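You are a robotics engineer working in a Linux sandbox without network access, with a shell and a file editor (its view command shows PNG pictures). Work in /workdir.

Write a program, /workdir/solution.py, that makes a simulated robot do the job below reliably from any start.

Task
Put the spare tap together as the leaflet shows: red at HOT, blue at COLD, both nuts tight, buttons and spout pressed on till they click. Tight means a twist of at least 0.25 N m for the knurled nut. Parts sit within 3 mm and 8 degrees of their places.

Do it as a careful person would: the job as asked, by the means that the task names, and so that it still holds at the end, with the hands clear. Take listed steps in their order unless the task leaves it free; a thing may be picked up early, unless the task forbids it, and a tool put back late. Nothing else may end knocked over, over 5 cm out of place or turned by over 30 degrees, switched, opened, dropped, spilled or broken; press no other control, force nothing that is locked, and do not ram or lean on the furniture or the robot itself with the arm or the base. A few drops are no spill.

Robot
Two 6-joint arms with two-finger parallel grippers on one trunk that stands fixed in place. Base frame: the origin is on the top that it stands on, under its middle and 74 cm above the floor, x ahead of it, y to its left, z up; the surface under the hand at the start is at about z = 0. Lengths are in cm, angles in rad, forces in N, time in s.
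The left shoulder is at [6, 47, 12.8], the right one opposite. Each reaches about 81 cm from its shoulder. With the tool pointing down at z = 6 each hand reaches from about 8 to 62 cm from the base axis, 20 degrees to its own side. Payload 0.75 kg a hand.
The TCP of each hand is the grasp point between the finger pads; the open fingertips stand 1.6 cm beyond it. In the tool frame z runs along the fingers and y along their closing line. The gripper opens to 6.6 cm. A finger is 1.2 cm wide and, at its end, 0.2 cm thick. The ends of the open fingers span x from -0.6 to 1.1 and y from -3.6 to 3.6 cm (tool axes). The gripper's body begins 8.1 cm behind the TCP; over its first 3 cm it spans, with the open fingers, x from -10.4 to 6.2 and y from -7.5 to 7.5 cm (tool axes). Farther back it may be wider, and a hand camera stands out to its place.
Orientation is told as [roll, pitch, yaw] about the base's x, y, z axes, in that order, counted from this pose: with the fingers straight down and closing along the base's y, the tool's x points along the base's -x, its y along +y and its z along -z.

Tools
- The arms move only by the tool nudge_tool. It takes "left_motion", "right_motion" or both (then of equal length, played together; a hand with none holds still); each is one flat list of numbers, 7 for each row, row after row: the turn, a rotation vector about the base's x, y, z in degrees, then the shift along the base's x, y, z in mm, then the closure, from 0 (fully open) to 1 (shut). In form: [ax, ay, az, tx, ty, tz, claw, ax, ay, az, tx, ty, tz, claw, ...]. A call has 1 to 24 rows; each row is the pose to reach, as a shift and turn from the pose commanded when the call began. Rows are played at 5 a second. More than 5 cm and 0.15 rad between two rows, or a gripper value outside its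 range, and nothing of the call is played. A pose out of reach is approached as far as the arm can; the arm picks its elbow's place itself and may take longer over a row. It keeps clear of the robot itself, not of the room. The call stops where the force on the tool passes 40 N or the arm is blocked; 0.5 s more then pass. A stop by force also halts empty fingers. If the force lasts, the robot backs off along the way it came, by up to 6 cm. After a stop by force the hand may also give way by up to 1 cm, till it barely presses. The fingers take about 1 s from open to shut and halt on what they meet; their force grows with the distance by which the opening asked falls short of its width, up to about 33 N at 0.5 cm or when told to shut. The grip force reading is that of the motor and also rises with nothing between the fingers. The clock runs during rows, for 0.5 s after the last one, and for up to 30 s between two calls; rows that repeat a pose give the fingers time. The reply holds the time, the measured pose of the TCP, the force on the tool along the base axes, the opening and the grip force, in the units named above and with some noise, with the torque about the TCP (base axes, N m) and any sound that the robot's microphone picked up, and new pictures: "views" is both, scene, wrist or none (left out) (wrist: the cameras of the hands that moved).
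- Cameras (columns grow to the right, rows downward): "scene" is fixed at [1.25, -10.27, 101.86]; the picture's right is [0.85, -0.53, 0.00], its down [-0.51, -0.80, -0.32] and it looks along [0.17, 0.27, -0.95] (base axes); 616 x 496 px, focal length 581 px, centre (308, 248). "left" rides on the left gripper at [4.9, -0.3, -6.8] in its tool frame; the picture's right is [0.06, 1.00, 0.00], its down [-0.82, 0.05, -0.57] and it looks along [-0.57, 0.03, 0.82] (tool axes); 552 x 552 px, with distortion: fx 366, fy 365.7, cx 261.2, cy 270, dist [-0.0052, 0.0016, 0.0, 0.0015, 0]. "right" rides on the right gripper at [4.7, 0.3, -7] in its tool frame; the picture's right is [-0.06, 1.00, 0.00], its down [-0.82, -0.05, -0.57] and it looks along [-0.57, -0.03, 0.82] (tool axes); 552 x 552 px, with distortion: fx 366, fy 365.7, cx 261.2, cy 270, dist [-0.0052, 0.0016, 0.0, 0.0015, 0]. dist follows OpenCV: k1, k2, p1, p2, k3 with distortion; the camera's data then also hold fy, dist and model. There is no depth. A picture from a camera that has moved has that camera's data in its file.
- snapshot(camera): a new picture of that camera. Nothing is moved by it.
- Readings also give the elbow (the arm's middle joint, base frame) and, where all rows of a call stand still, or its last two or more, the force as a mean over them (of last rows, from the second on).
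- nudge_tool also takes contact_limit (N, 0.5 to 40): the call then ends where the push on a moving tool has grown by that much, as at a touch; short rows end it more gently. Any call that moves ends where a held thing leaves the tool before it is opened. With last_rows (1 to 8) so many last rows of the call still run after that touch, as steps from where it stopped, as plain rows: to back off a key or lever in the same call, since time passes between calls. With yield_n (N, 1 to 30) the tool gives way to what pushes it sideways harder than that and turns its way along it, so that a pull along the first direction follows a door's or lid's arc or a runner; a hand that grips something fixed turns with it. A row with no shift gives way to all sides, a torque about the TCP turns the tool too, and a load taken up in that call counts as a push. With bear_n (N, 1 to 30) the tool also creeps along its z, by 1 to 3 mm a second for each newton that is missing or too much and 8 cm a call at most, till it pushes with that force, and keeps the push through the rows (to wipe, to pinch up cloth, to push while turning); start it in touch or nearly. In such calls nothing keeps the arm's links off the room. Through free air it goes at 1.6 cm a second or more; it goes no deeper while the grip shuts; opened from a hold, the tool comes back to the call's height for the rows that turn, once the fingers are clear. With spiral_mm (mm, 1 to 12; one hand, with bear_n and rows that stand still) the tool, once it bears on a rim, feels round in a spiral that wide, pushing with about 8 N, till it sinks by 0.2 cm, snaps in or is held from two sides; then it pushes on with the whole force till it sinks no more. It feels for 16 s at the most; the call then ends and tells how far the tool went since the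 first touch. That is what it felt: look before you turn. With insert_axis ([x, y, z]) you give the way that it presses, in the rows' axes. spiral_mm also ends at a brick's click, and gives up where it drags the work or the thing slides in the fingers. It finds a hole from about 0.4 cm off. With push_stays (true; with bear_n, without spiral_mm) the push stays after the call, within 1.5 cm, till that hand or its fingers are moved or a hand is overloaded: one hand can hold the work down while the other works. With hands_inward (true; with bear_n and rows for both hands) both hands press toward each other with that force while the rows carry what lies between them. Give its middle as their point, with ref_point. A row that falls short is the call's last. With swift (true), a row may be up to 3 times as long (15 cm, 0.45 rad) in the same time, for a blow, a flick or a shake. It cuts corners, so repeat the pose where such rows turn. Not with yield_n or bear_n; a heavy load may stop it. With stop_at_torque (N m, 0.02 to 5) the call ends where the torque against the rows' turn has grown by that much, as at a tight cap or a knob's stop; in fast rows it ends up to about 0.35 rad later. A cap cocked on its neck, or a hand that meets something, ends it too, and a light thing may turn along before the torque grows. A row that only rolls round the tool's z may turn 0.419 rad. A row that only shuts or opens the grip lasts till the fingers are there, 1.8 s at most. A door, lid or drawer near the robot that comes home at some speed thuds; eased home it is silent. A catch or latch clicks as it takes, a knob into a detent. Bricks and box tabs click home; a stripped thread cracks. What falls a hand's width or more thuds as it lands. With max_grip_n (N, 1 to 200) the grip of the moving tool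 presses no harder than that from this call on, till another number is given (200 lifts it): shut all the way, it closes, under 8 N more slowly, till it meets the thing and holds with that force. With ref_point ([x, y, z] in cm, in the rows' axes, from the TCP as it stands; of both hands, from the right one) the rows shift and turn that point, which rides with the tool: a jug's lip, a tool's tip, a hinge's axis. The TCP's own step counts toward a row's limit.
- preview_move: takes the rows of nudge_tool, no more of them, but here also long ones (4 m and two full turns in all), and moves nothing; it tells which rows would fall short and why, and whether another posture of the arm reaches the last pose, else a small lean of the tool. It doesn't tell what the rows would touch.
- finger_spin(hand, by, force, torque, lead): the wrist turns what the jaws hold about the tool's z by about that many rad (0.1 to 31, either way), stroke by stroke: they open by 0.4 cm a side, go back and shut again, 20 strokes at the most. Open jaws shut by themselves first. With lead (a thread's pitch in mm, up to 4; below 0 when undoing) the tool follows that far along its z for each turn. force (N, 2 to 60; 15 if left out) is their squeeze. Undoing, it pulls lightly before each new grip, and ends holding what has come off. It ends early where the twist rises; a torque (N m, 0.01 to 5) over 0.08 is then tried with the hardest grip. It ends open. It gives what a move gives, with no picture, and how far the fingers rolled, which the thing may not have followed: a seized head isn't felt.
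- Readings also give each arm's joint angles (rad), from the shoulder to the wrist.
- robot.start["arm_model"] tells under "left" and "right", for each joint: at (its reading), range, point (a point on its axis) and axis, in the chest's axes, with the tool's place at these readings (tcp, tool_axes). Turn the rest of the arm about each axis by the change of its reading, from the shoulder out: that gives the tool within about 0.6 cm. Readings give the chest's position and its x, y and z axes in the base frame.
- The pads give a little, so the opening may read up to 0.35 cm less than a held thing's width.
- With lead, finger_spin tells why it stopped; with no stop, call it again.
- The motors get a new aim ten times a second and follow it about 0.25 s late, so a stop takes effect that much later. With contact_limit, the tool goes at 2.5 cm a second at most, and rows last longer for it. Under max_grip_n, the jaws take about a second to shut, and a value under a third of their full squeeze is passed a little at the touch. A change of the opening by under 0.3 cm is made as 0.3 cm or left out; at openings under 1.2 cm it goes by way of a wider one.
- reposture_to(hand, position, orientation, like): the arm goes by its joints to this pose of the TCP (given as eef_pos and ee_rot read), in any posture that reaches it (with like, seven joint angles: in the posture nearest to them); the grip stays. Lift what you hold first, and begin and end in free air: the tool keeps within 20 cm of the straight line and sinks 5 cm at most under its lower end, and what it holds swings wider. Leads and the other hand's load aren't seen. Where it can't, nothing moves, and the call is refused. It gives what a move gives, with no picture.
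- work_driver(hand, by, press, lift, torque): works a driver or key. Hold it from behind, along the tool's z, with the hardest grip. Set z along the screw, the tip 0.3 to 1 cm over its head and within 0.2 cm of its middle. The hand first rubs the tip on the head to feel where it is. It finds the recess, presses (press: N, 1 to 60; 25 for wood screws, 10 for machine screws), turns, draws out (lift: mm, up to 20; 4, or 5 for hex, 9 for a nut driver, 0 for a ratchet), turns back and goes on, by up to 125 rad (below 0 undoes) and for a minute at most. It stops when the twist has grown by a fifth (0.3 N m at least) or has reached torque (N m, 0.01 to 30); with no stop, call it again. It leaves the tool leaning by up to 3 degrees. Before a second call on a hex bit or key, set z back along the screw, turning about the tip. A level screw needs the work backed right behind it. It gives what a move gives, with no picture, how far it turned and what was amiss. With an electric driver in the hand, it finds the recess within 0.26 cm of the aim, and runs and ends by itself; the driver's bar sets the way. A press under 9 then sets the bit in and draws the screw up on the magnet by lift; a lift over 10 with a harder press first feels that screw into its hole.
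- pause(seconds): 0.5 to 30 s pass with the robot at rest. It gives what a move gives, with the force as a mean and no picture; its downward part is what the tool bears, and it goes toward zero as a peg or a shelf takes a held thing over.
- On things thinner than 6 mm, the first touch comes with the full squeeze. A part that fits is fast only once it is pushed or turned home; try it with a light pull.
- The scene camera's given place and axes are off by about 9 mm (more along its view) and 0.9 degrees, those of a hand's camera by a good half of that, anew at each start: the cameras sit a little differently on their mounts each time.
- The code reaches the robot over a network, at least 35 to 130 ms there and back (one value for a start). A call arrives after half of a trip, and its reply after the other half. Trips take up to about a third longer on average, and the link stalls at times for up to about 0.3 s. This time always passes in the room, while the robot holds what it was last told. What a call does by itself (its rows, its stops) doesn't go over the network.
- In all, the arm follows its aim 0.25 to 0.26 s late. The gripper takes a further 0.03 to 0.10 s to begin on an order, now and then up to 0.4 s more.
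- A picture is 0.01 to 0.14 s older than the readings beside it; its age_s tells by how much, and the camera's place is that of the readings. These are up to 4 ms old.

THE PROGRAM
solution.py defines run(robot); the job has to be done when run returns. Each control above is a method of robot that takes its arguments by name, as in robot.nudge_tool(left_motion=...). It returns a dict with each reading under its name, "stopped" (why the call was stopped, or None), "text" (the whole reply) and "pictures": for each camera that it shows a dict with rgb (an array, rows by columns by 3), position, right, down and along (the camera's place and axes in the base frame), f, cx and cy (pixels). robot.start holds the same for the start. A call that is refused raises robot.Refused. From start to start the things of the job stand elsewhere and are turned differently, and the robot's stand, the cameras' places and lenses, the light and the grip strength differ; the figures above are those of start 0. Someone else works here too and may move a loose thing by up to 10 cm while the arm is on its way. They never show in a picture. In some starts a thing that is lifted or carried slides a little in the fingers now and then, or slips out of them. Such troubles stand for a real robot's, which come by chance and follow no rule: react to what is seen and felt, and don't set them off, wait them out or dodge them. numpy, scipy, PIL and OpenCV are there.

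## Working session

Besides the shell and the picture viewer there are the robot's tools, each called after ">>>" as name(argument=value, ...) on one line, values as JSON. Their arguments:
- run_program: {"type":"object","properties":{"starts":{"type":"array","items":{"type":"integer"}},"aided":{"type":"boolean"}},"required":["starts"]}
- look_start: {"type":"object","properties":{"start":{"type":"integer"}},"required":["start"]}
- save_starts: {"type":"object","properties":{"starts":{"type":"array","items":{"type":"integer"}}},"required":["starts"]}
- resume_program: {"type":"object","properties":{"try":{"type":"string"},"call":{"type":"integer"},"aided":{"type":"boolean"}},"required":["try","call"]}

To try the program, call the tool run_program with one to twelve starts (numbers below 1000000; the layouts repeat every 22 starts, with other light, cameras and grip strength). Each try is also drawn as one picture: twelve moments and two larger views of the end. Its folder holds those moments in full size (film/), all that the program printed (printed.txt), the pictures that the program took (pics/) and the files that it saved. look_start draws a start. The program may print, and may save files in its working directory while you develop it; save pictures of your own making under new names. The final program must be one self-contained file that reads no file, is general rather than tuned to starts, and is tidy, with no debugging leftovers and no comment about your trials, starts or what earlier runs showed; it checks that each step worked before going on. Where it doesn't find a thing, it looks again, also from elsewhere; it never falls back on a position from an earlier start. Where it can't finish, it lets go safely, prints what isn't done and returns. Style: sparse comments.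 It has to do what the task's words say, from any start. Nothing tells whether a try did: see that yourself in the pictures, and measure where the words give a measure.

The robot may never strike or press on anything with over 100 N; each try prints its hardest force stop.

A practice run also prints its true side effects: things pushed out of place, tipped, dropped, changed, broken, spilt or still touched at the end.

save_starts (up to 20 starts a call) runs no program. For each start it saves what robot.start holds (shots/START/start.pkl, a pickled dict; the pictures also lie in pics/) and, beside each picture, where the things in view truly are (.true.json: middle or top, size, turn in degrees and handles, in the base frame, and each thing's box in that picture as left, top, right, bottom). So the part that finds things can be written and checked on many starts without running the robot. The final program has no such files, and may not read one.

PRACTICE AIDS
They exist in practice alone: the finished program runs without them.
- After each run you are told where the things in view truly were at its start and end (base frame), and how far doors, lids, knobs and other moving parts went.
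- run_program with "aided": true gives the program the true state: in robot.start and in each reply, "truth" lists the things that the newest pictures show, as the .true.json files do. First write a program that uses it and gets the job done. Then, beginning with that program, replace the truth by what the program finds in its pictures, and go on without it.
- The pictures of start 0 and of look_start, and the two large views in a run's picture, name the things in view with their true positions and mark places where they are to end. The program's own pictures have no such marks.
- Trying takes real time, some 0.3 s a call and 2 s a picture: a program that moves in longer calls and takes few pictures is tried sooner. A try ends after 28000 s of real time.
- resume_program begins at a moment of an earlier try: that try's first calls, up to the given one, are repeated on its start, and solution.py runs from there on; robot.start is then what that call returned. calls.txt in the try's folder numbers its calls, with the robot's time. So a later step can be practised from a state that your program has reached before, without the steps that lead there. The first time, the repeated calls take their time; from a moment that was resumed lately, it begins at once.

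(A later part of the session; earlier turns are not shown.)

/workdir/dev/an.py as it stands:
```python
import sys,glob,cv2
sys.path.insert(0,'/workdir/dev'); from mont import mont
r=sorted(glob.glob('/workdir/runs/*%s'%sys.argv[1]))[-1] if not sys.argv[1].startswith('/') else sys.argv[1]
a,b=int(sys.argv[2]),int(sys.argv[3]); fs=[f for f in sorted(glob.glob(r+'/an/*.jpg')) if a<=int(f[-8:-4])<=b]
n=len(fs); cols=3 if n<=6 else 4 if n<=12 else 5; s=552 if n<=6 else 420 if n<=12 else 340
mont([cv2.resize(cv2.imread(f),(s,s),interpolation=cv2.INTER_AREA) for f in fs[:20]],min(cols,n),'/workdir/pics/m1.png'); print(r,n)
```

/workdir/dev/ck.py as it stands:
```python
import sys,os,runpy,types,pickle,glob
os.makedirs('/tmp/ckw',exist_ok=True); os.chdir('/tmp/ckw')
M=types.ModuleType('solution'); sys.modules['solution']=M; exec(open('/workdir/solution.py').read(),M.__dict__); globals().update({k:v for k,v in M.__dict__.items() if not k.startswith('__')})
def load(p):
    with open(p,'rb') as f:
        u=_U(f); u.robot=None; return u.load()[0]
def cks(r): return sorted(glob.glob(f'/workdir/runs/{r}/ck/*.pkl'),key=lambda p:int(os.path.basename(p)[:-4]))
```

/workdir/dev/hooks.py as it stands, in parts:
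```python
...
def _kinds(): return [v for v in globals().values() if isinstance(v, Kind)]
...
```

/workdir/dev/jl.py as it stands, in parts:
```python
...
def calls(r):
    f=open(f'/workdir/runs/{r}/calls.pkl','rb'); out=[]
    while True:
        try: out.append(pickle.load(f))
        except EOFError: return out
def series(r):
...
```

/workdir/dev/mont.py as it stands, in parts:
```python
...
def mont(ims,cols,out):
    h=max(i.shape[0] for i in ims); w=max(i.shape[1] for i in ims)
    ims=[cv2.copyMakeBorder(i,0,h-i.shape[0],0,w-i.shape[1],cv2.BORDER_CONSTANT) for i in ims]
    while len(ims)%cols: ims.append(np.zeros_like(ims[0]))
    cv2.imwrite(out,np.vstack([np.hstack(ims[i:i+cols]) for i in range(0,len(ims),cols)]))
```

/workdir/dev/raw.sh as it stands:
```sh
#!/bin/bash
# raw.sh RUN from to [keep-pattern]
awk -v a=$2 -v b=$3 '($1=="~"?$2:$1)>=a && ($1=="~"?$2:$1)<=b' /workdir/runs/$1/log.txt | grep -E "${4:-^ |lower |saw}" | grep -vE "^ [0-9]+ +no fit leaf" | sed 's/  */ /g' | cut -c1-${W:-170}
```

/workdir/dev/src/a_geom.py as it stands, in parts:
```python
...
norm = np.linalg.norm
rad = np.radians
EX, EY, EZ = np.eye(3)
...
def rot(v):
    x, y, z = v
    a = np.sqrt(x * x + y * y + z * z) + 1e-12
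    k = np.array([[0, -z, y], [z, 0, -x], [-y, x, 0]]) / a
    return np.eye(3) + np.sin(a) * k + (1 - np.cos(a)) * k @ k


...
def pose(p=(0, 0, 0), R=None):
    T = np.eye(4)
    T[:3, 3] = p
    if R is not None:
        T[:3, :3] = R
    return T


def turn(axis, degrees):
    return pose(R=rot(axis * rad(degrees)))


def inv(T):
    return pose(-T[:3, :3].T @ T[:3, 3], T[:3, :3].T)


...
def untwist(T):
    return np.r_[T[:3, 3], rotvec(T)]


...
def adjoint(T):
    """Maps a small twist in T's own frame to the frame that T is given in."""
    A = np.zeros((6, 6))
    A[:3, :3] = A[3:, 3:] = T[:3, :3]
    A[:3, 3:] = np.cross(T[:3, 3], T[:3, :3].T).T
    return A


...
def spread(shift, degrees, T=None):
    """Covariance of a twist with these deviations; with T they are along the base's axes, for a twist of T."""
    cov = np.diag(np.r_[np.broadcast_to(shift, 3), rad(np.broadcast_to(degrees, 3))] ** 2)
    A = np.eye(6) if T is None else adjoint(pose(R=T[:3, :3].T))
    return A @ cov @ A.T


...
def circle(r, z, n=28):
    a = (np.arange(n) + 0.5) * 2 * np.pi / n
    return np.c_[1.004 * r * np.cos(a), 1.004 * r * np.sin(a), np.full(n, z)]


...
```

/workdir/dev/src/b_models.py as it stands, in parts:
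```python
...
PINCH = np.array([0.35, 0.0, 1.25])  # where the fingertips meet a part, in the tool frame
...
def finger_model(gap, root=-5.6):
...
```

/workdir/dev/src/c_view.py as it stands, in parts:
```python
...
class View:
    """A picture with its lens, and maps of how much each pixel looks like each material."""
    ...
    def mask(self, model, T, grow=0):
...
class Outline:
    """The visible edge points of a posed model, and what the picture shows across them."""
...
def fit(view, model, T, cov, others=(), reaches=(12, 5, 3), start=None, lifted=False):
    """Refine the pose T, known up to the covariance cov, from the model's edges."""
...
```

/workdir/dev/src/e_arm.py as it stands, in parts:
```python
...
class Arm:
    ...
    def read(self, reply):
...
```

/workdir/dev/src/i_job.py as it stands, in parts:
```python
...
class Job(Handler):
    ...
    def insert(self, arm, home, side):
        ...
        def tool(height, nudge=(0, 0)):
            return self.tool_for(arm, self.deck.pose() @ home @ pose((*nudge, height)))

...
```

View /workdir/pics/m1.png

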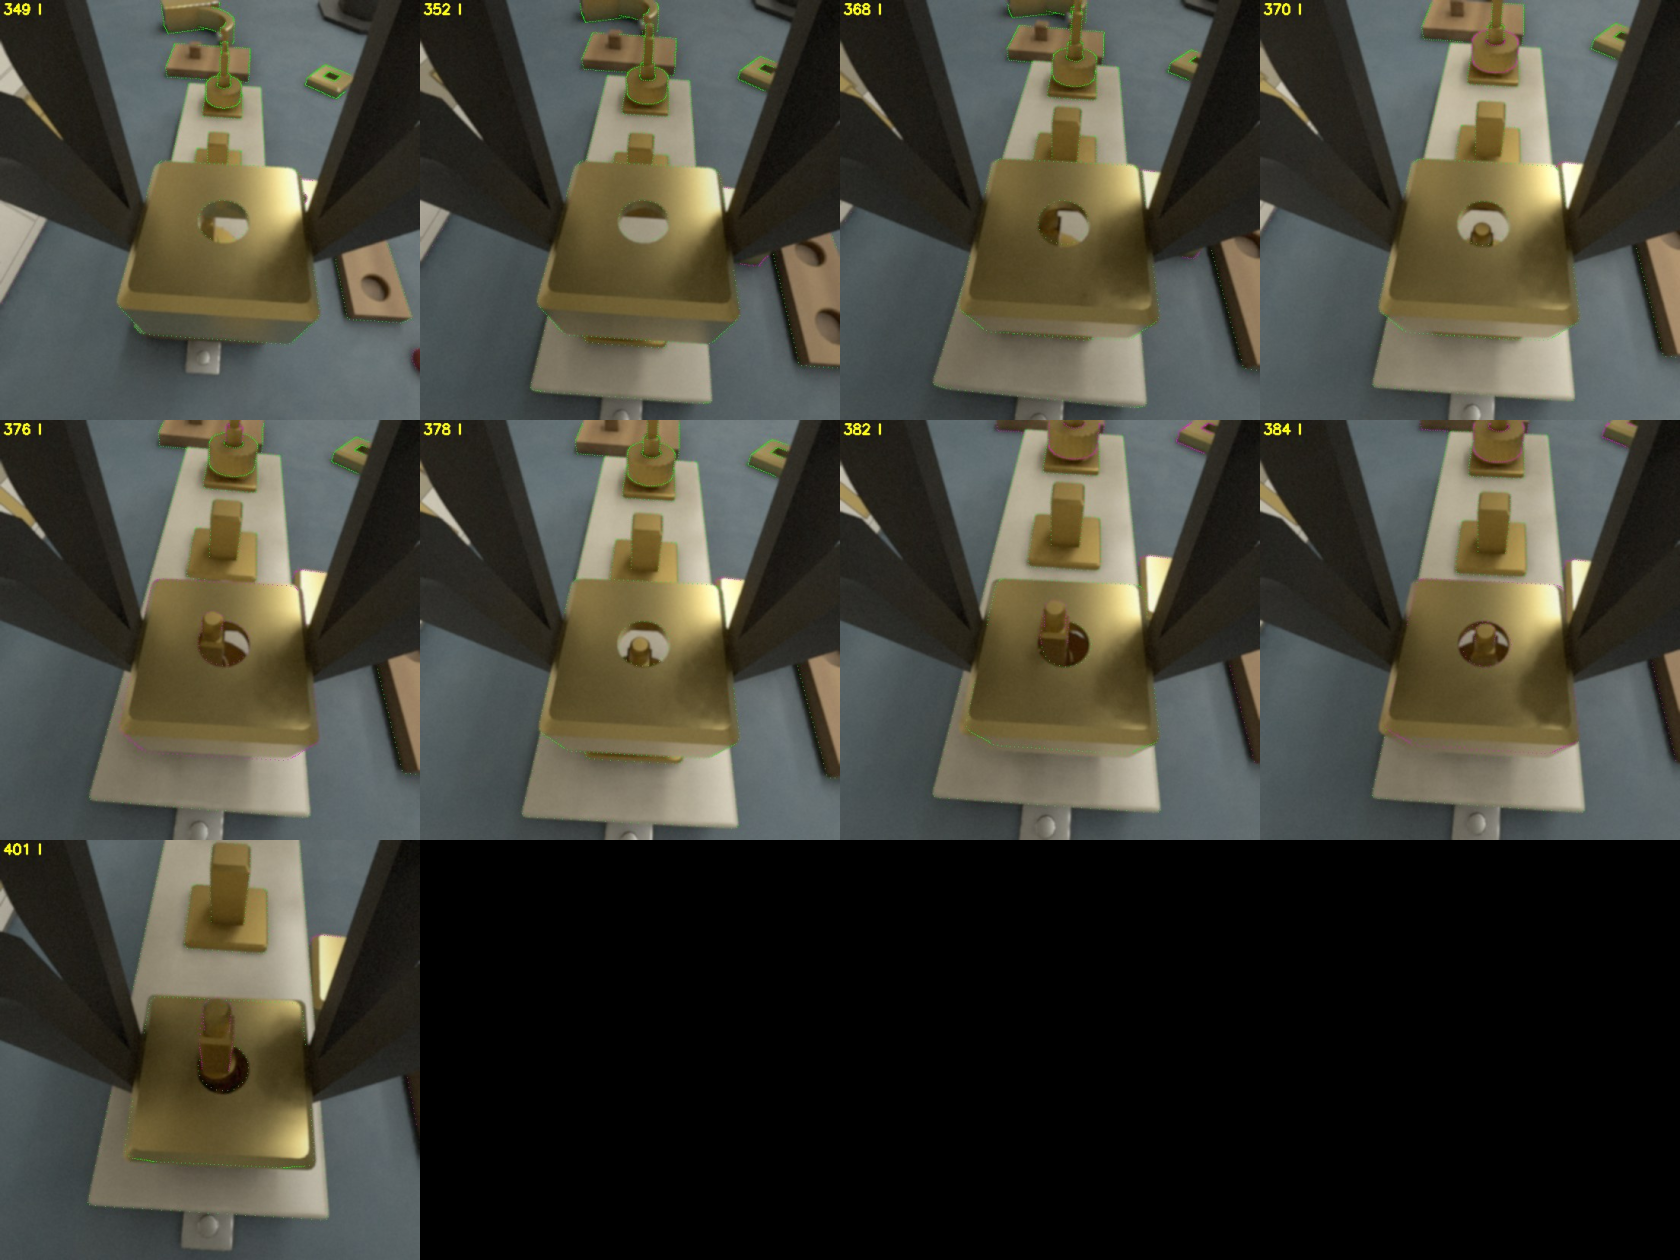

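```bash
cd /workdir; cat dev/jl.py; python dev/jl.py 017_start57 356 362; python - <<'E'
exec(open('/workdir/dev/ck.py').read())
for r in ('017_start57','017_start52','017_start45'):
  for p in cks(r):
    j=load(p); print(r,os.path.basename(p),[(a.synced,(a.lag*1e3).round().astype(int).tolist()) for a in j.arms])
E
```

```text
import pickle,sys,numpy as np,glob,os
sys.path.insert(0,'/workdir/dev')
src=''.join(open(f'/workdir/dev/src/{f}').read() for f in ('a_geom.py','d_kin.py')); exec(src)
np.set_printoptions(precision=1,suppress=True,linewidth=220)
def calls(r):
    f=open(f'/workdir/runs/{r}/calls.pkl','rb'); out=[]
    while True:
        try: out.append(pickle.load(f))
        except EOFError: return out
def series(r):
    C=calls(r); st=C[0][2]; ch={h:Chain(st,h) for h in('left','right')}; cmd={}; out=[]
    told=lambda o,h: pose(o[h+'_eef_pos'],Rotation.from_euler('xyz',o[h+'_ee_rot']).as_matrix()@DOWN)
    q={h:ch[h].joints(told(st,h)) for h in ch}
    for i,(name,kw,o) in enumerate(C[1:],1):
        h=kw.get('hand') or ('left' if 'left_motion' in kw else 'right' if 'right_motion' in kw else None)
        if h is None: continue
        before=cmd.get(h)
        if name=='reposture_to': cmd[h]=pose(kw['position'],Rotation.from_euler('xyz',kw['orientation']).as_matrix()@DOWN)
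        elif name=='nudge_tool' and h in cmd:
            r_=np.array(kw[h+'_motion'][-7:]); cmd[h]=pose(cmd[h][:3,3]+r_[3:6]/10,rot(rad(r_[:3]))@cmd[h][:3,:3])
        if o['stopped'] or 'out of reach' in o['text']: cmd.pop(h,None)
        qn=ch[h].joints(told(o,h))
        if h in cmd and before is not None:
            out.append(dict(i=i,h=h,q=qn,dq=qn-q[h],aim=ch[h].joints(cmd[h]),daim=ch[h].joints(cmd[h])-ch[h].joints(before),F=np.array(o[h+'_force']),rows=len(kw.get(h+'_motion',[]))//7,ch=ch[h],t=o['t'],gap=o[h+'_finger_gap']))
        q[h]=qn
    return out
if __name__=='__main__':
    for s in series(sys.argv[1]):
        if int(sys.argv[2])<=s['i']<=int(sys.argv[3]): print(s['i'],s['h'][0],s['rows'],'daim',s['daim']*1e3,'dq',s['dq']*1e3,'lag',(s['q']-s['aim'])*1e3,'F',s['F'])
356 l 2 daim [-0.  -0.  -0.   0.   2.1 18. ] dq [ 0.8 -1.  -0.  -1.1  8.1 19.1] lag [ 2.1 35.9  9.3 -4.4 -8.   3.6] F [ 1.3 -1.1 -3. ]
357 l 2 daim [  0.    0.    0.   -0.  -22.5 -14.1] dq [ -0.2  -0.1  -0.5   1.2 -12.   -9.6] lag [ 1.9 35.8  8.8 -3.2  2.4  8.1] F [ 2.1 -2.  -1.5]
358 l 2 daim [ 0.  -0.  -0.   0.  20.2 -4.1] dq [ 0.1 -0.4  0.   0.3  8.2 -4.8] lag [ 2.  35.4  8.8 -2.9 -9.6  7.4] F [ 2.1 -3.1 -2.5]
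359 l 2 daim [-2.9 -0.   0.  -0.   0.  -0.8] dq [-1.7 -0.2  1.   0.8 -1.4 -1.9] lag [  3.3  35.2   9.8  -2.1 -11.1   6.3] F [ 1.9 -3.  -0.8]
360 l 7 daim [ 16.9  37.6  48.2 -28.3 -25.7   7.8] dq [ 14.4   2.7  47.7 -25.2 -20.5   0.2] lag [ 0.8  0.3  9.2  1.  -5.8 -1.2] F [ 0.4 -0.8  1. ]
361 l 2 daim [ 0.3  4.3  7.3 -0.6 -9.9  0.7] dq [  0.5   3.2  10.9  -0.1 -14.    0.9] lag [  0.9  -0.8  12.8   1.6 -10.   -1. ] F [ 0.9 -1.9  1. ]
362 l 2 daim [ 0.3  4.5  7.1 -0.6 -9.8  0.6] dq [ 0.2  5.7  3.4 -3.5 -3.7  1.3] lag [ 0.8  0.4  9.1 -1.3 -3.9 -0.3] F [ 1.5 -0.9  0.2]
017_start57 41.pkl [(True, [[4, 44, 14, 4, 6, 7], [-4, 0, 0, -5, -8, -6]]), (True, [[4, 44, 14, 4, 6, 7], [-4, 0, 0, -5, -8, -6]])]
017_start57 71.pkl [(True, [[4, 44, 14, 2, 3, 7], [-4, 3, -1, -1, -9, -3]]), (True, [[4, 44, 14, 4, 6, 7], [-4, 0, 0, -5, -8, -6]])]
017_start57 110.pkl [(True, [[4, 44, 14, 2, 3, 7], [-4, 3, -1, -1, -9, -3]]), (True, [[4, 43, 10, 4, 5, 0], [-4, 0, 6, -3, -7, -3]])]
017_start57 222.pkl [(False, [[4, 41, -4, 26, 37, -20], [-13, 2, -31, 22, 27, -28]]), (True, [[4, 43, 10, 4, 5, 0], [-4, 0, 6, -3, -7, -3]])]
017_start57 329.pkl [(True, [[4, 41, -4, 26, 37, -20], [-13, 2, -31, 22, 27, -28]]), (False, [[4, 46, 3, -1, 1, 7], [-4, 13, -4, -7, -8, 5]])]
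017_start57 800.pkl [(True, [[5, 43, 22, -6, 0, 3], [-3, 6, -31, -10, -9, -1]]), (True, [[4, 46, 3, -1, 1, 7], [-4, 13, -4, -7, -8, 5]])]
017_start57 855.pkl [(True, [[5, 43, 22, -6, 0, 3], [-3, 6, -31, -10, -9, -1]]), (True, [[4, 49, 9, -1, 5, 4], [-4, 13, 0, -2, -12, 1]])]
017_start57 926.pkl [(True, [[5, 51, 24, 7, 5, 3], [-3, 6, -31, -6, -18, -2]]), (True, [[4, 49, 9, -1, 5, 4], [-4, 13, 0, -2, -12, 1]])]
017_start57 974.pkl [(True, [[6, 52, 21, 3, -3, 2], [1, 6, -9, 4, -21, -6]]), (True, [[4, 49, 9, -1, 5, 4], [-4, 13, 0, -2, -12, 1]])]
017_start57 1014.pkl [(True, [[6, 40, 21, -1, -11, 8], [1, 5, -9, -5, -15, -2]]), (True, [[4, 49, 9, -1, 5, 4], [-4, 13, 0, -2, -12, 1]])]
017_start57 1051.pkl [(True, [[8, 51, 21, -7, 0, 5], [1, 5, 3, -4, -25, 1]]), (True, [[4, 49, 9, -1, 5, 4], [-4, 13, 0, -2, -12, 1]])]
017_start57 1092.pkl [(True, [[8, 51, 21, -7, 0, 5], [1, 5, 3, -4, -25, 1]]), (True, [[4, 49, 9, 2, 0, 5], [-4, 5, -5, -7, -12, -1]])]
017_start52 40.pkl [(True, [[4, 44, 14, 4, 6, 7], [-4, 0, 0, -5, -8, -6]]), (True, [[4, 44, 14, 4, 6, 7], [-4, 0, 0, -5, -8, -6]])]
017_start52 76.pkl [(True, [[4, 44, 10, 6, 5, 2], [-4, 2, 0, -5, 1, -6]]), (True, [[4, 44, 14, 4, 6, 7], [-4, 0, 0, -5, -8, -6]])]
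017_start52 115.pkl [(True, [[4, 44, 10, 6, 5, 2], [-4, 2, 0, -5, 1, -6]]), (True, [[1, 44, 11, 2, 1, -1], [-4, 0, 1, 1, -4, -4]])]
017_start52 217.pkl [(True, [[4, 44, 10, 6, 5, 2], [-4, 2, 0, -5, 1, -6]]), (False, [[1, 43, 18, 30, 45, 2], [-4, 3, -46, -3, -7, -22]])]
017_start45 41.pkl [(True, [[4, 44, 14, 4, 6, 7], [-4, 0, 0, -5, -8, -6]]), (True, [[4, 44, 14, 4, 6, 7], [-4, 0, 0, -5, -8, -6]])]
017_start45 71.pkl [(True, [[4, 44, 18, 5, 4, 9], [-4, 0, 0, -4, -9, -4]]), (True, [[4, 44, 14, 4, 6, 7], [-4, 0, 0, -5, -8, -6]])]
017_start45 108.pkl [(True, [[4, 44, 18, 5, 4, 9], [-4, 0, 0, -4, -9, -4]]), (True, [[4, 44, 13, 3, 6, 1], [-4, 3, 0, 2, 0, -4]])]
017_start45 211.pkl [(False, [[4, 48, 15, 6, 5, 2], [-4, 6, -4, -3, -9, -4]]), (True, [[4, 44, 13, 3, 6, 1], [-4, 3, 0, 2, 0, -4]])]
017_start45 308.pkl [(True, [[4, 48, 15, 6, 5, 2], [-4, 6, -4, -3, -9, -4]]), (False, [[4, 49, 12, 4, 8, -3], [-4, 7, -8, -1, -5, -7]])]
017_start45 356.pkl [(True, [[4, 49, 15, 5, 0, 2], [-5, 6, -1, -3, -10, -4]]), (True, [[4, 49, 12, 4, 8, -3], [-4, 7, -8, -1, -5, -7]])]
017_start45 433.pkl [(True, [[4, 49, 15, 4, 6, 4], [-5, 8, -7, 0, -10, -2]]), (True, [[4, 49, 12, -1, 3, 0], [-4, 6, -3, -3, -1, -7]])]
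017_start45 474.pkl [(True, [[4, 51, 15, 3, 4, -1], [-5, 6, -4, 1, -7, -7]]), (True, [[4, 49, 12, -1, 3, 0], [-4, 6, -3, -3, -1, -7]])]
017_start45 537.pkl [(True, [[4, 51, 15, 6, 9, -1], [-5, 7, -5, -1, -7, -11]]), (True, [[4, 53, 12, 2, 7, 1], [-4, 7, -6, -1, -1, -5]])]
017_start45 572.pkl [(True, [[4, 51, 3, 6, 3, 1], [-5, 6, -5, -3, -4, -8]]), (True, [[4, 53, 12, 2, 7, 1], [-4, 7, -6, -1, -1, -5]])]
017_start45 610.pkl [(True, [[4, 51, 3, 6, 3, 1], [-5, 6, -5, -3, -4, -8]]), (True, [[4, 53, 2, 1, 7, 0], [-4, 8, 0, -5, 0, -4]])]
017_start45 656.pkl [(True, [[4, 51, 3, 6, 3, 1], [-5, 6, -5, -3, -4, -8]]), (True, [[4, 53, 20, -1, 7, 3], [-4, 6, -1, -2, -9, -4]])]
```

```bash
cd /workdir; W=160 dev/raw.sh 017_start44 98 146 "^ "; python dev/an.py 017_start44 98 146; cp pics/m1.png pics/m2.png;  W=160 dev/raw.sh 017_start46 0 75 "red cart"; python dev/an.py 017_start46 38 75
```

```text
 101 no fit spout vis 0.78 bare 0.10 q 0.42 n 53 d 18
 101 plan blue cartridge [42.72 29.49 3.11] 25 48 cost 2.7 ('left', -16, array([35.03, -4.76, 4.49]), True)
 110 pick blue cartridge left [ 0.54 0.26 0.87 -0.08 -0.2 0.17] [0.1 1.1 1. ]
 111 gap 0.68 32.6
 115 no fit blue cartridge vis 0.86 bare 0.14 q 0.15 n 11 d 11
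 115 refind 0.31147015764644376 24.46923605540512
 115 held False [-0.37 0. -0.91 -0. 0. -0. ] 0.68
 118 no fit blue cartridge vis 0.86 bare 0.00 q 0.05 n 3 d 11
 118 refind 0.2958465053083967 27.953967419562105
 118 held False [-0.37 0. -0.91 -0. 0. -0. ] 0.68
 125 entry blue cartridge [ 0.14 0.01 20.16 -0.18 0.16 0.18]
 138 lowered blue cartridge [ -3.56 -0.35 -16.77 -0.12 0.58 -0.18] [ 0.5 -1.7 10.8]
 139 refind 0.3320448041182255 2.904122056768221
 139 held False [-0.37 0. -0.91 -0. 0. -0. ] 0.68
 144 no fit blue cartridge vis 0.94 bare 0.14 q 0.12 n 5 d 17
 144 placed blue cartridge False [-0. 0. -0. -0. -0. 0.]
 144 CHECKPOINT 2
 144 plan nut [12.95 2.59 0.8 ] 56 84 cost 0.3 ('left', 0, array([34.89, 15.18, 5.49]), True)
 146 no fit blue cartridge vis 0.65 bare 0.29 q 0.08 n 3 d 30
/workdir/runs/017_start44 8
~ 27 try red cartridge merit 5.7 q 0.75 vis 1.00 bare 0.00 tilt 0
~ 27 saw red cartridge q 0.75 n 23 chi 0 d 47 [-0.88 -0.3 -0. -0.01 0.04 -5.3 ]
 27 new red cartridge [ 26.04 -24.26 3.1 ] yaw 98 tilt 0 q 0.75 trust 0.54
~ 38 saw red cartridge q 0.67 n 26 chi 1 d 35 [ 0.5 0.47 0.02 0.08 -0.1 -6.38]
 38 plan red cartridge [ 25.65 -24.31 3.11] 28 48 cost 1.9 ('right', 8, array([40.2 , -0.05, 4.5 ]), True)
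~ 40 saw red cartridge q 0.55 n 28 chi 1 d 19 [ 1.08 0.01 0.18 0.13 0.06 -0. ]
~ 40 try red cartridge merit 3.4 q 0.85 vis 1.00 bare 0.00 tilt 0
~ 40 try red cartridge merit 0.9 q 0.55 vis 1.00 bare 0.00 tilt 0
~ 42 saw red cartridge q 0.64 n 41 chi 1 d 13 [ 0.03 0.37 0.27 -0.03 -0.23 1.21]
~ 42 try red cartridge merit 3.4 q 0.86 vis 1.00 bare 0.00 tilt 0
~ 42 try red cartridge merit 1.5 q 0.62 vis 1.00 bare 0.00 tilt 0
 48 pick red cartridge right [-0.14 0.07 1.18 -0.57 0.17 0.05] [ 0.6 -0.4 2.5]
 54 no fit red cartridge vis 0.63 bare 0.00 q 0.39 n 14 d 10
~ 54 saw red cartridge q 0.51 n 19 chi 0 d 10 [ 0.05 -0.19 0.41 -0.66 -0.11 0.34]
~ 57 saw red cartridge q 0.51 n 19 chi 0 d 10 [ 0.08 -0.04 0.55 -0.15 -0.21 0.07]
 65 entry red cartridge [-0.75 0.56 19.98 -0.19 -0.62 0.12]
 66 lowered red cartridge [-1.61 1.1 18.25 0. -0.32 0. ] [-0.3 -2.2 10.9]
~ 67 saw red cartridge q 0.58 n 19 chi 0 d 10 [ 0.15 0.05 0.11 0.08 -0.18 0.03]
~ 69 saw red cartridge q 0.54 n 20 chi 0 d 10 [ 0.01 0. 0.37 -0.06 -0.07 0.34]
/workdir/runs/017_start46 7
```

View /workdir/pics/m2.png

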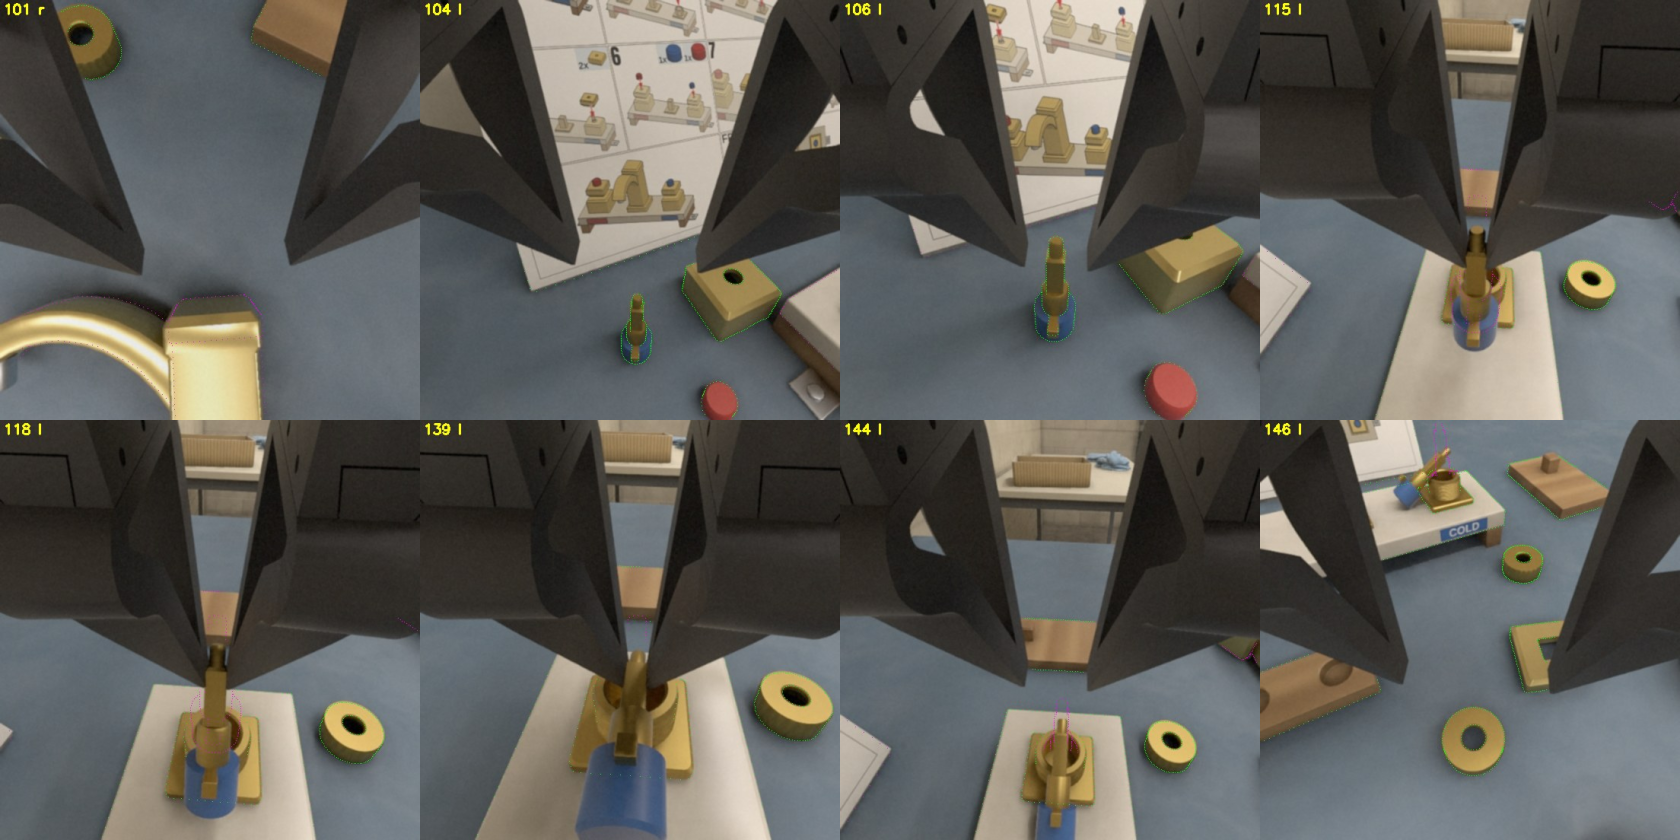

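View /workdir/pics/m1.png

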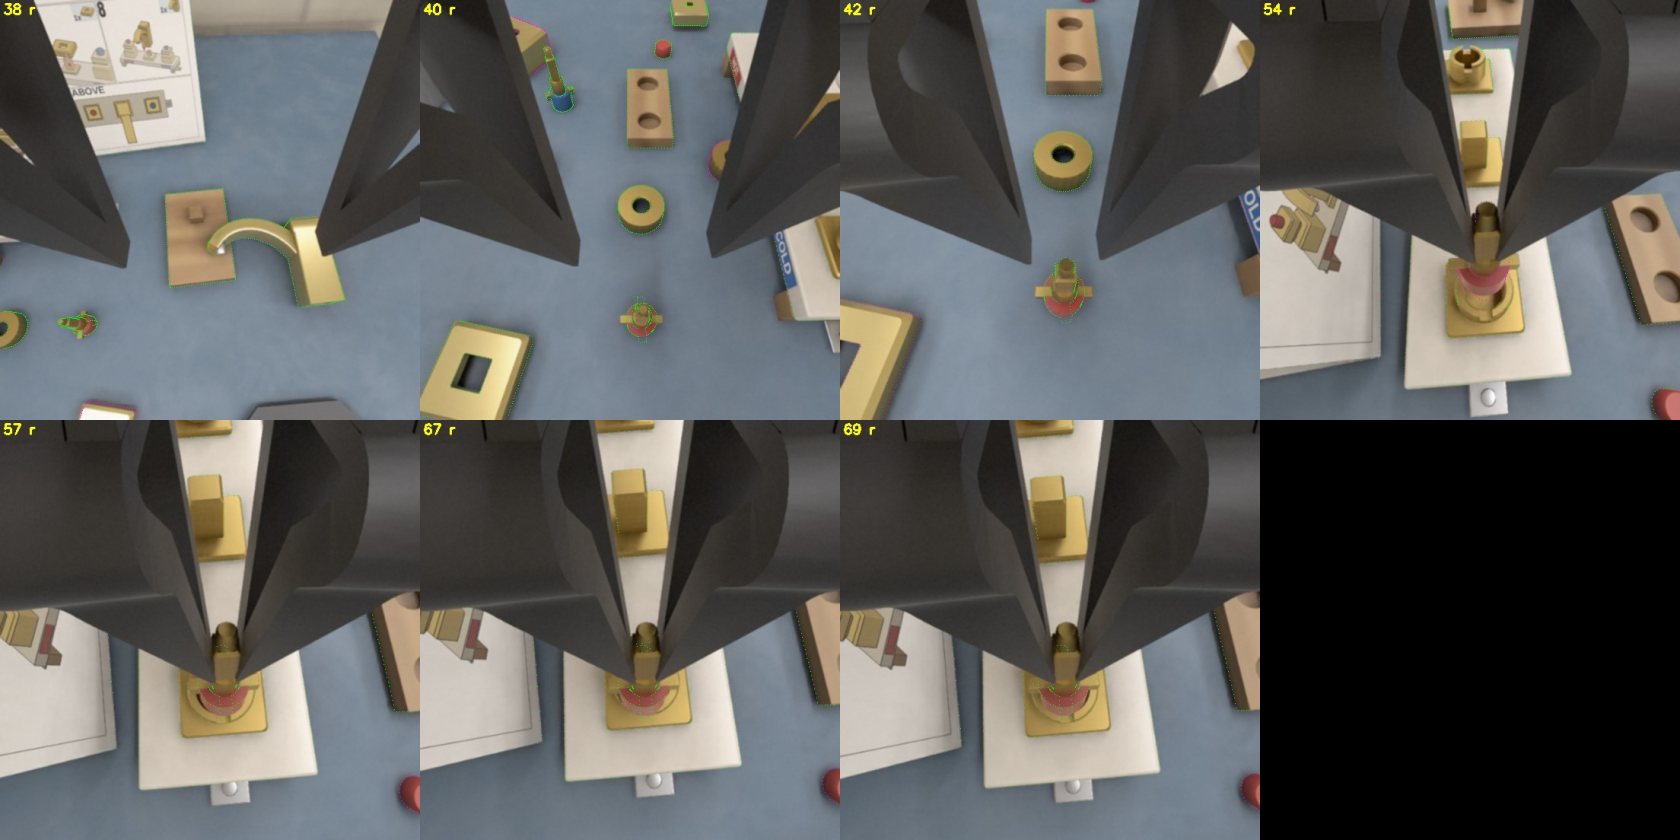

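```bash
cd /workdir; W=200 dev/raw.sh 017_start44 106 115 "route|pick|gap|adjust"; python - <<'E'
exec(open('/workdir/dev/jl.py').read().split("if __name__")[0])
np.set_printoptions(precision=2)
C=calls('017_start44'); S={s['i']:s for s in series('017_start44')}
for i in range(111,116):
    n,kw,o=C[i]; print(i,n,o['t'],o['left_eef_pos'],o['left_ee_rot'],o['left_force'],o['left_finger_gap'])
    if i==114:
        s=S[113]; T0=s['ch'].tool(s['aim'])
        for r in np.reshape(kw['left_motion'],(-1,7)):
            T=pose(T0[:3,3]+r[3:6]/10,rot(rad(r[:3]))@T0[:3,:3]); print('   ',T[:3,3],T[:3,2])
E
cat runs/017_start44/printed.txt | head; ls runs/017_start44
```

```text
~ 107 left adjust [ 1.92 -0.29 1.71 -0.01 -0.37 -0.12] want [ 0. 0. 0. 2.3 -9.22 1.42] got [ 0.04 2. 1.24 0.16 -10.28 7. ] lag [ 1.38 3.56 2.76 -4.38 7.58 0.36] [-1.9 -0.6 0.5]
~ 109 left adjust [ 3.16 -2.85 1.65 -0.38 -0.71 0.28] want [ 0. 0. 0. -12.4 -19.45 5.3 ] got [ -2.73 -0.1 1.43 -18.89 -25.52 8.33] lag [2.22 4.28 4.8 0.8 1.83 1.71] [0.7 0.1 2.5]
~ 110 left adjust [0.2 2.24 0.52 0.84 0.28 0.21] want [ 0. 0. 0. 16.81 2.25 -13.73] got [ -0.94 1.2 -1.77 21.65 6.83 -15.5 ] lag [ 1.28 5.48 3.03 1.11 -1.27 0.61] [0.1 1.1 1. ]
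 110 pick blue cartridge left [ 0.54 0.26 0.87 -0.08 -0.2 0.17] [0.1 1.1 1. ]
 111 gap 0.68 32.6
~ 113 left route 3 0 margin 0.21 [34.99 -0.75 14.44]
111 nudge_tool 195.3 [42.97, 29.3, 5.35] [-0.019, -0.312, -0.56] [0.5, 0.1, 4.9] 0.68
112 nudge_tool 197.3 [43.02, 29.2, 7.8] [-0.023, -0.311, -0.559] [1.0, 0.4, -3.3] 0.68
113 nudge_tool 198.3 [43.03, 29.11, 9.72] [-0.023, -0.311, -0.559] [-0.8, 0.3, -3.5] 0.68
114 nudge_tool 202.1 [35.03, -1.16, 13.88] [-0.023, -0.316, -1.581] [-5.2, 6.7, -1.7] 0.68
    [43.32 28.95 14.57] [ 0.28 -0.2  -0.94]
    [43.34 28.9  13.27] [ 0.26 -0.19 -0.95]
    [43.72 26.39 13.65] [ 0.24 -0.21 -0.95]
    [43.91 23.83 13.99] [ 0.22 -0.23 -0.95]
    [43.91 21.22 14.28] [ 0.2  -0.24 -0.95]
    [43.72 18.59 14.53] [ 0.18 -0.26 -0.95]
    [43.32 15.95 14.72] [ 0.16 -0.27 -0.95]
    [42.72 13.31 14.88] [ 0.14 -0.29 -0.95]
    [41.91 10.7  14.98] [ 0.11 -0.3  -0.95]
    [40.91  8.13 15.04] [ 0.09 -0.31 -0.95]
    [39.7   5.61 15.06] [ 0.06 -0.31 -0.95]
    [38.3   3.18 15.03] [ 0.04 -0.32 -0.95]
    [36.71  0.83 14.97] [ 0.01 -0.32 -0.95]
    [34.94 -1.41 14.86] [-0.02 -0.33 -0.95]
    [34.94 -1.41 14.86] [-0.02 -0.33 -0.95]
    [34.94 -1.41 14.86] [-0.02 -0.33 -0.95]
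115 nudge_tool 202.9 [35.05, -1.19, 13.88] [-0.023, -0.316, -1.583] [-4.9, 6.4, -1.7] 0.68
Stopped because the blue button did not click. Not done: blue button at COLD, flange, spout
an
calls.pkl
calls.txt
ck
film
film.png
log.txt
pics
printed.txt
solution.py
states.pkl
```

```bash
cd /workdir; ls runs/017_start44/pics | head -5; ls runs/017_start44/pics | wc -l; head -5 runs/017_start44/calls.txt; cat dev/t9.py | head -40; cat dev/mont.py
```

```text
000_left.json
000_left.png
000_right.json
000_right.png
000_scene.json
376
1 0.8 s reposture_to
2 2.8 s nudge_tool
3 3.6 s reposture_to
4 6.0 s nudge_tool
5 6.8 s nudge_tool
exec(open('/workdir/dev/data1.py').read())
for h in CH: print(CH[h].low,CH[h].high,CH[h].crank,CH[h].shoulder)
L=pickle.load(open('runs/010_start10/log.pkl','rb')); print({k:v for k,v in L[-2][2].items()})
for t,c,o in L[-12:]: print(t,c[:3,3],o['left_eef_pos'],o['left_force'],o['stopped'])
for s in range(0,22,3):
    st=pickle.load(open(f'shots/{s}/start.pkl','rb')); print(s,st['left_eef_pos'],st['right_eef_pos'],st['left_ee_rot'],st['chest position'],st['pictures']['scene']['position'])
def grip():
    m=Model(.5)
    m.box((-3,-7.5,-11.1),(3,7.5,-8.1),DARK).box((-10.4,-2.5,-11.5),(-3,2.5,-8.1),DARK).box((3,-2,-11),(6.2,2,-6.5),DARK).box((-3,-3,-20),(3,3,-11.1),DARK)
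    return m.done()
ims=[]
for s in (0,3,5,7,8,12):
    st=pickle.load(open(f'shots/{s}/start.pkl','rb')); v=View(st['pictures']['scene'],(0,0)); im=(255*(st['pictures']['scene']['rgb'][...,::-1]/255.)**.5).astype('uint8'); im=cv2.resize(im,None,fx=3,fy=3,interpolation=cv2.INTER_CUBIC)
    T=inv(v.told)@tool(st,'right'); p=v.project(apply(T,grip().points))
    for q in p: cv2.circle(im,tuple((q*3+1).astype(int)),1,(0,255,0),-1)
    c=p.mean(0)*3; ims.append(cv2.getRectSubPix(im,(640,640),(float(c[0]),float(c[1]))))
mont(ims,3,'pics/m1.png')
import cv2,numpy as np,glob,sys
def mont(ims,cols,out):
    h=max(i.shape[0] for i in ims); w=max(i.shape[1] for i in ims)
    ims=[cv2.copyMakeBorder(i,0,h-i.shape[0],0,w-i.shape[1],cv2.BORDER_CONSTANT) for i in ims]
    while len(ims)%cols: ims.append(np.zeros_like(ims[0]))
    cv2.imwrite(out,np.vstack([np.hstack(ims[i:i+cols]) for i in range(0,len(ims),cols)]))
```

```bash
cd /workdir; ls runs/017_start44/pics | sed -n 20,30p; ls runs/017_start44/an | sed -n 7,14p; cat runs/017_start44/pics/$(ls runs/017_start44/pics | grep json | sed -n 12p); du -sh runs; df -h /workdir | tail -1
```

```text
024_right.png
026_right.json
026_right.png
029_right.json
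029_right.png
031_right.json
031_right.png
034_right.json
034_right.png
037_right.json
037_right.png
0018.jpg
0020.jpg
0022.jpg
0024.jpg
0026.jpg
0028.jpg
0031.jpg
0033.jpg
{"position": [34.36, 1.07, 28.62], "right": [0.9584, 0.279, -0.0605], "down": [0.2725, -0.8306, 0.4856], "along": [0.0852, -0.4819, -0.8721], "f": 366.0, "cx": 261.2, "cy": 270.0, "fy": 365.7, "dist": [-0.0052, 0.0016, 0.0, 0.0015, 0], "model": "radial", "age_s": 0.029}1.8G	runs
/dev/vda        252G  3.4G   78G   5% /
```

```bash
cd /workdir; cat >> dev/ck.py <<'E'
import json
def states(r):
    f=open(f'/workdir/runs/{r}/states.pkl','rb'); out=[]
    while True:
        try: out.append(pickle.load(f))
        except EOFError: break
    pics=[p for p in sorted(glob.glob(f'/workdir/runs/{r}/pics/*.png'),key=lambda p:int(os.path.basename(p).split('_')[0])) if not os.path.basename(p).startswith('000')]
    for s,p in zip(out[::-1],pics[::-1]): s['pic']=p; assert s['hand'] in p
    return {s['call']:s for s in out}
KIND={k.name:k for k in _kinds()}
def view_of(s):
    p=json.load(open(s['pic'][:-3]+'json')); p['rgb']=cv2.imread(s['pic'])[...,::-1]; v=View(p,s['balance'])
    v.blocked=v.mask(finger_model(s['gap']),inv(s['mount']),3).astype(np.float32); return v
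def draw(v,items,text=''):
    im=np.ascontiguousarray((255*(np.clip(v.rgb[...,::-1],0,255)/255.)**.7).astype('uint8'))
    for m,T,c in items:
        for p in Outline(v,m,T,(),1).uv: cv2.circle(im,(int(round(p[0])),int(round(p[1]))),1,c,-1)
    im=im[::-1,::-1].copy(); cv2.putText(im,text,(4,18),0,.6,(0,255,255),2); return im
sys.path.insert(0,'/workdir/dev'); from mont import mont
E
cat > dev/t10.py <<'E'
exec(open('/workdir/dev/ck.py').read())
import time
cases=[('44',115),('44',118),('44',139),('55',658),('55',661),('55',737),('56',635),('56',655),('57',1139),('57',1142),('52',265),('52',267)]
ims=[]
for r,c in cases:
    s=states('017_start'+r)[c]; v=view_of(s)
    (name,T0),=[(n,T) for n,T,_,p in s['things'] if p=='Arm']; m=KIND[name].model; others=[(KIND[n].model,T) for n,T,_,p in s['things'] if p!='Arm']
    local=s['mount']@T0; t=time.time(); fits=[]
    for swing,dx,dz in itertools.product(range(-84,85,12),(0,-.6,.6),(0,.6,1.2,-.6)):
        L=pose(PINCH+[dx,0,dz])@turn(EY,swing)@pose(-PINCH)@local
        A=adjoint(inv(L)@pose(PINCH)); cov=A@spread([.5,.05,.5],[1.5,10,1.5])@A.T
        f=fit(v,m,inv(s['mount'])@L,cov,others,(18,9,4),lifted=True); fits.append((f.quality*f.amount,f,(swing,dx,dz)))
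    fits.sort(key=lambda f:-f[0]); print(r,c,name,'%.1f s'%(time.time()-t))
    shown=[]
    for sc,f,w in fits:
        d=untwist(pose(-PINCH)@s['mount']@f.T@inv(local)@pose(PINCH))*[10,10,10,57,57,57]
        if all(norm(d-e)>6 for e in shown) and len(shown)<3: shown.append(d); print('    %.1f q %.2f'%(sc,f.quality),w,d.round(0),'hits',sum(norm(untwist(inv(f.T)@g.T)*[10,10,10,57,57,57])<4 for _,g,_ in fits))
    ims.append(cv2.resize(draw(v,[(m,fits[0][1].T,(0,255,0))],'%s %d'%(r,c)),(420,420),interpolation=cv2.INTER_AREA))
mont(ims,4,'/workdir/pics/m1.png')
E
python dev/t10.py
```

```text
44 115 blue cartridge 2.5 s
    42.4 q 0.81 (0, 0.6, 1.2) [ 4. -0. 13. -0.  2. -1.] hits 13
    26.7 q 0.62 (12, 0, 1.2) [ 0.  0. 15. -0.  8. -1.] hits 8
    20.5 q 0.55 (24, -0.6, 1.2) [-2. -0. 17. -0. 14. -1.] hits 3
44 118 blue cartridge 2.3 s
    67.1 q 0.91 (48, 0.6, 1.2) [ 9. -0. 10.  0. 31.  0.] hits 14
    40.0 q 0.70 (72, 0.6, 1.2) [ 7. -0. 13. -0. 37.  0.] hits 2
    29.4 q 0.59 (12, 0.6, 0.6) [11. -0.  7. -0. 23.  0.] hits 2
44 139 blue cartridge 2.1 s
    38.7 q 0.84 (72, 0.6, 0.6) [11. -0. -1.  0. 91. -0.] hits 2
    11.0 q 0.37 (72, 0.6, -0.6) [ 8. -0. -9.  0. 74. -0.] hits 2
    9.4 q 0.36 (84, 0.6, 0.6) [ 8. -0.  6.  1. 87. -1.] hits 1
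55 658 flange 2.1 s
    43.9 q 0.79 (36, -0.6, 0.6) [ 1. -0.  2. -1. 41.  1.] hits 6
    34.0 q 0.70 (60, 0.6, 0) [ 9.  0. -2. -1. 54.  1.] hits 1
    27.3 q 0.70 (48, 0.6, -0.6) [ 6.  0. -1. -1. 48.  1.] hits 2
55 661 flange 2.1 s
    72.0 q 0.97 (84, 0.6, 0) [ 6. -0. -3.  1. 89.  0.] hits 3
    62.9 q 0.91 (-84, 0.6, 0.6) [  9.  -0.  -4.  -0. -93.  -1.] hits 6
    38.8 q 0.71 (72, 0.6, 0) [ 6. -0. -5.  1. 83. -0.] hits 4
55 737 flange 2.0 s
    12.7 q 0.34 (0, 0, 0) [ 0. -0.  2.  1.  3. -1.] hits 6
    12.6 q 0.32 (-24, 0.6, 0) [  6.  -0.  -1.   1. -10.  -1.] hits 2
    11.9 q 0.33 (-24, 0.6, 1.2) [ 8.  0. 14. -0. -7. -0.] hits 3
56 635 spout 2.3 s
    7.3 q 0.35 (0, 0, -0.6) [-1. -0. -7.  1. -4. -4.] hits 1
    6.4 q 0.25 (12, 0, 0.6) [-1. -0.  9.  1. -0. -1.] hits 4
    6.1 q 0.32 (24, 0, 0) [-1. -0.  1.  0. 29. -1.] hits 4
56 655 spout 2.3 s
    9.2 q 0.41 (24, -0.6, 0) [-2. -0.  2. -0. 32. -0.] hits 7
    7.6 q 0.28 (0, 0, 0.6) [-2.  0.  9.  1. -1. -1.] hits 4
    5.4 q 0.26 (-12, 0, 0.6) [-1. -0.  6.  1. -7. -1.] hits 3
57 1139 spout 2.3 s
    12.6 q 0.45 (0, 0, -0.6) [-0. -0. -3.  0. -4. -0.] hits 12
    8.8 q 0.37 (-12, 0, 0.6) [ 0.  0.  2.  0. -0. -0.] hits 3
    8.6 q 0.35 (-24, 0, 0.6) [  1.   1.   0.  -1. -11.   1.] hits 2
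57 1142 spout 2.3 s
    12.2 q 0.45 (-24, 0, 0) [-0.  0. -2. -0. -5. -0.] hits 12
    9.0 q 0.35 (12, 0, 0.6) [-0. -0.  6. -0.  5.  1.] hits 4
    8.9 q 0.37 (-12, 0, 0.6) [ 0.  0.  2.  0. -1. -0.] hits 2
52 265 nut 2.1 s
    37.3 q 0.87 (-48, -0.6, -0.6) [  0.   0. -19.  -1. -62.  -1.] hits 1
    22.9 q 0.75 (36, -0.6, -0.6) [ -7.  -0. -12.   1.  33.   1.] hits 3
    22.2 q 0.67 (12, 0, -0.6) [  0.   0. -15.   1.  19.   0.] hits 1
52 267 nut 2.0 s
    19.1 q 0.69 (-48, -0.6, -0.6) [ -8.  -1. -13.  -0. -58.   1.] hits 1
    15.6 q 0.67 (0, -0.6, -0.6) [ -5.  -1. -12.  -1.  -1.   0.] hits 1
    15.3 q 0.59 (12, -0.6, -0.6) [ -7.  -1. -11.  -1.  10.   1.] hits 1
```

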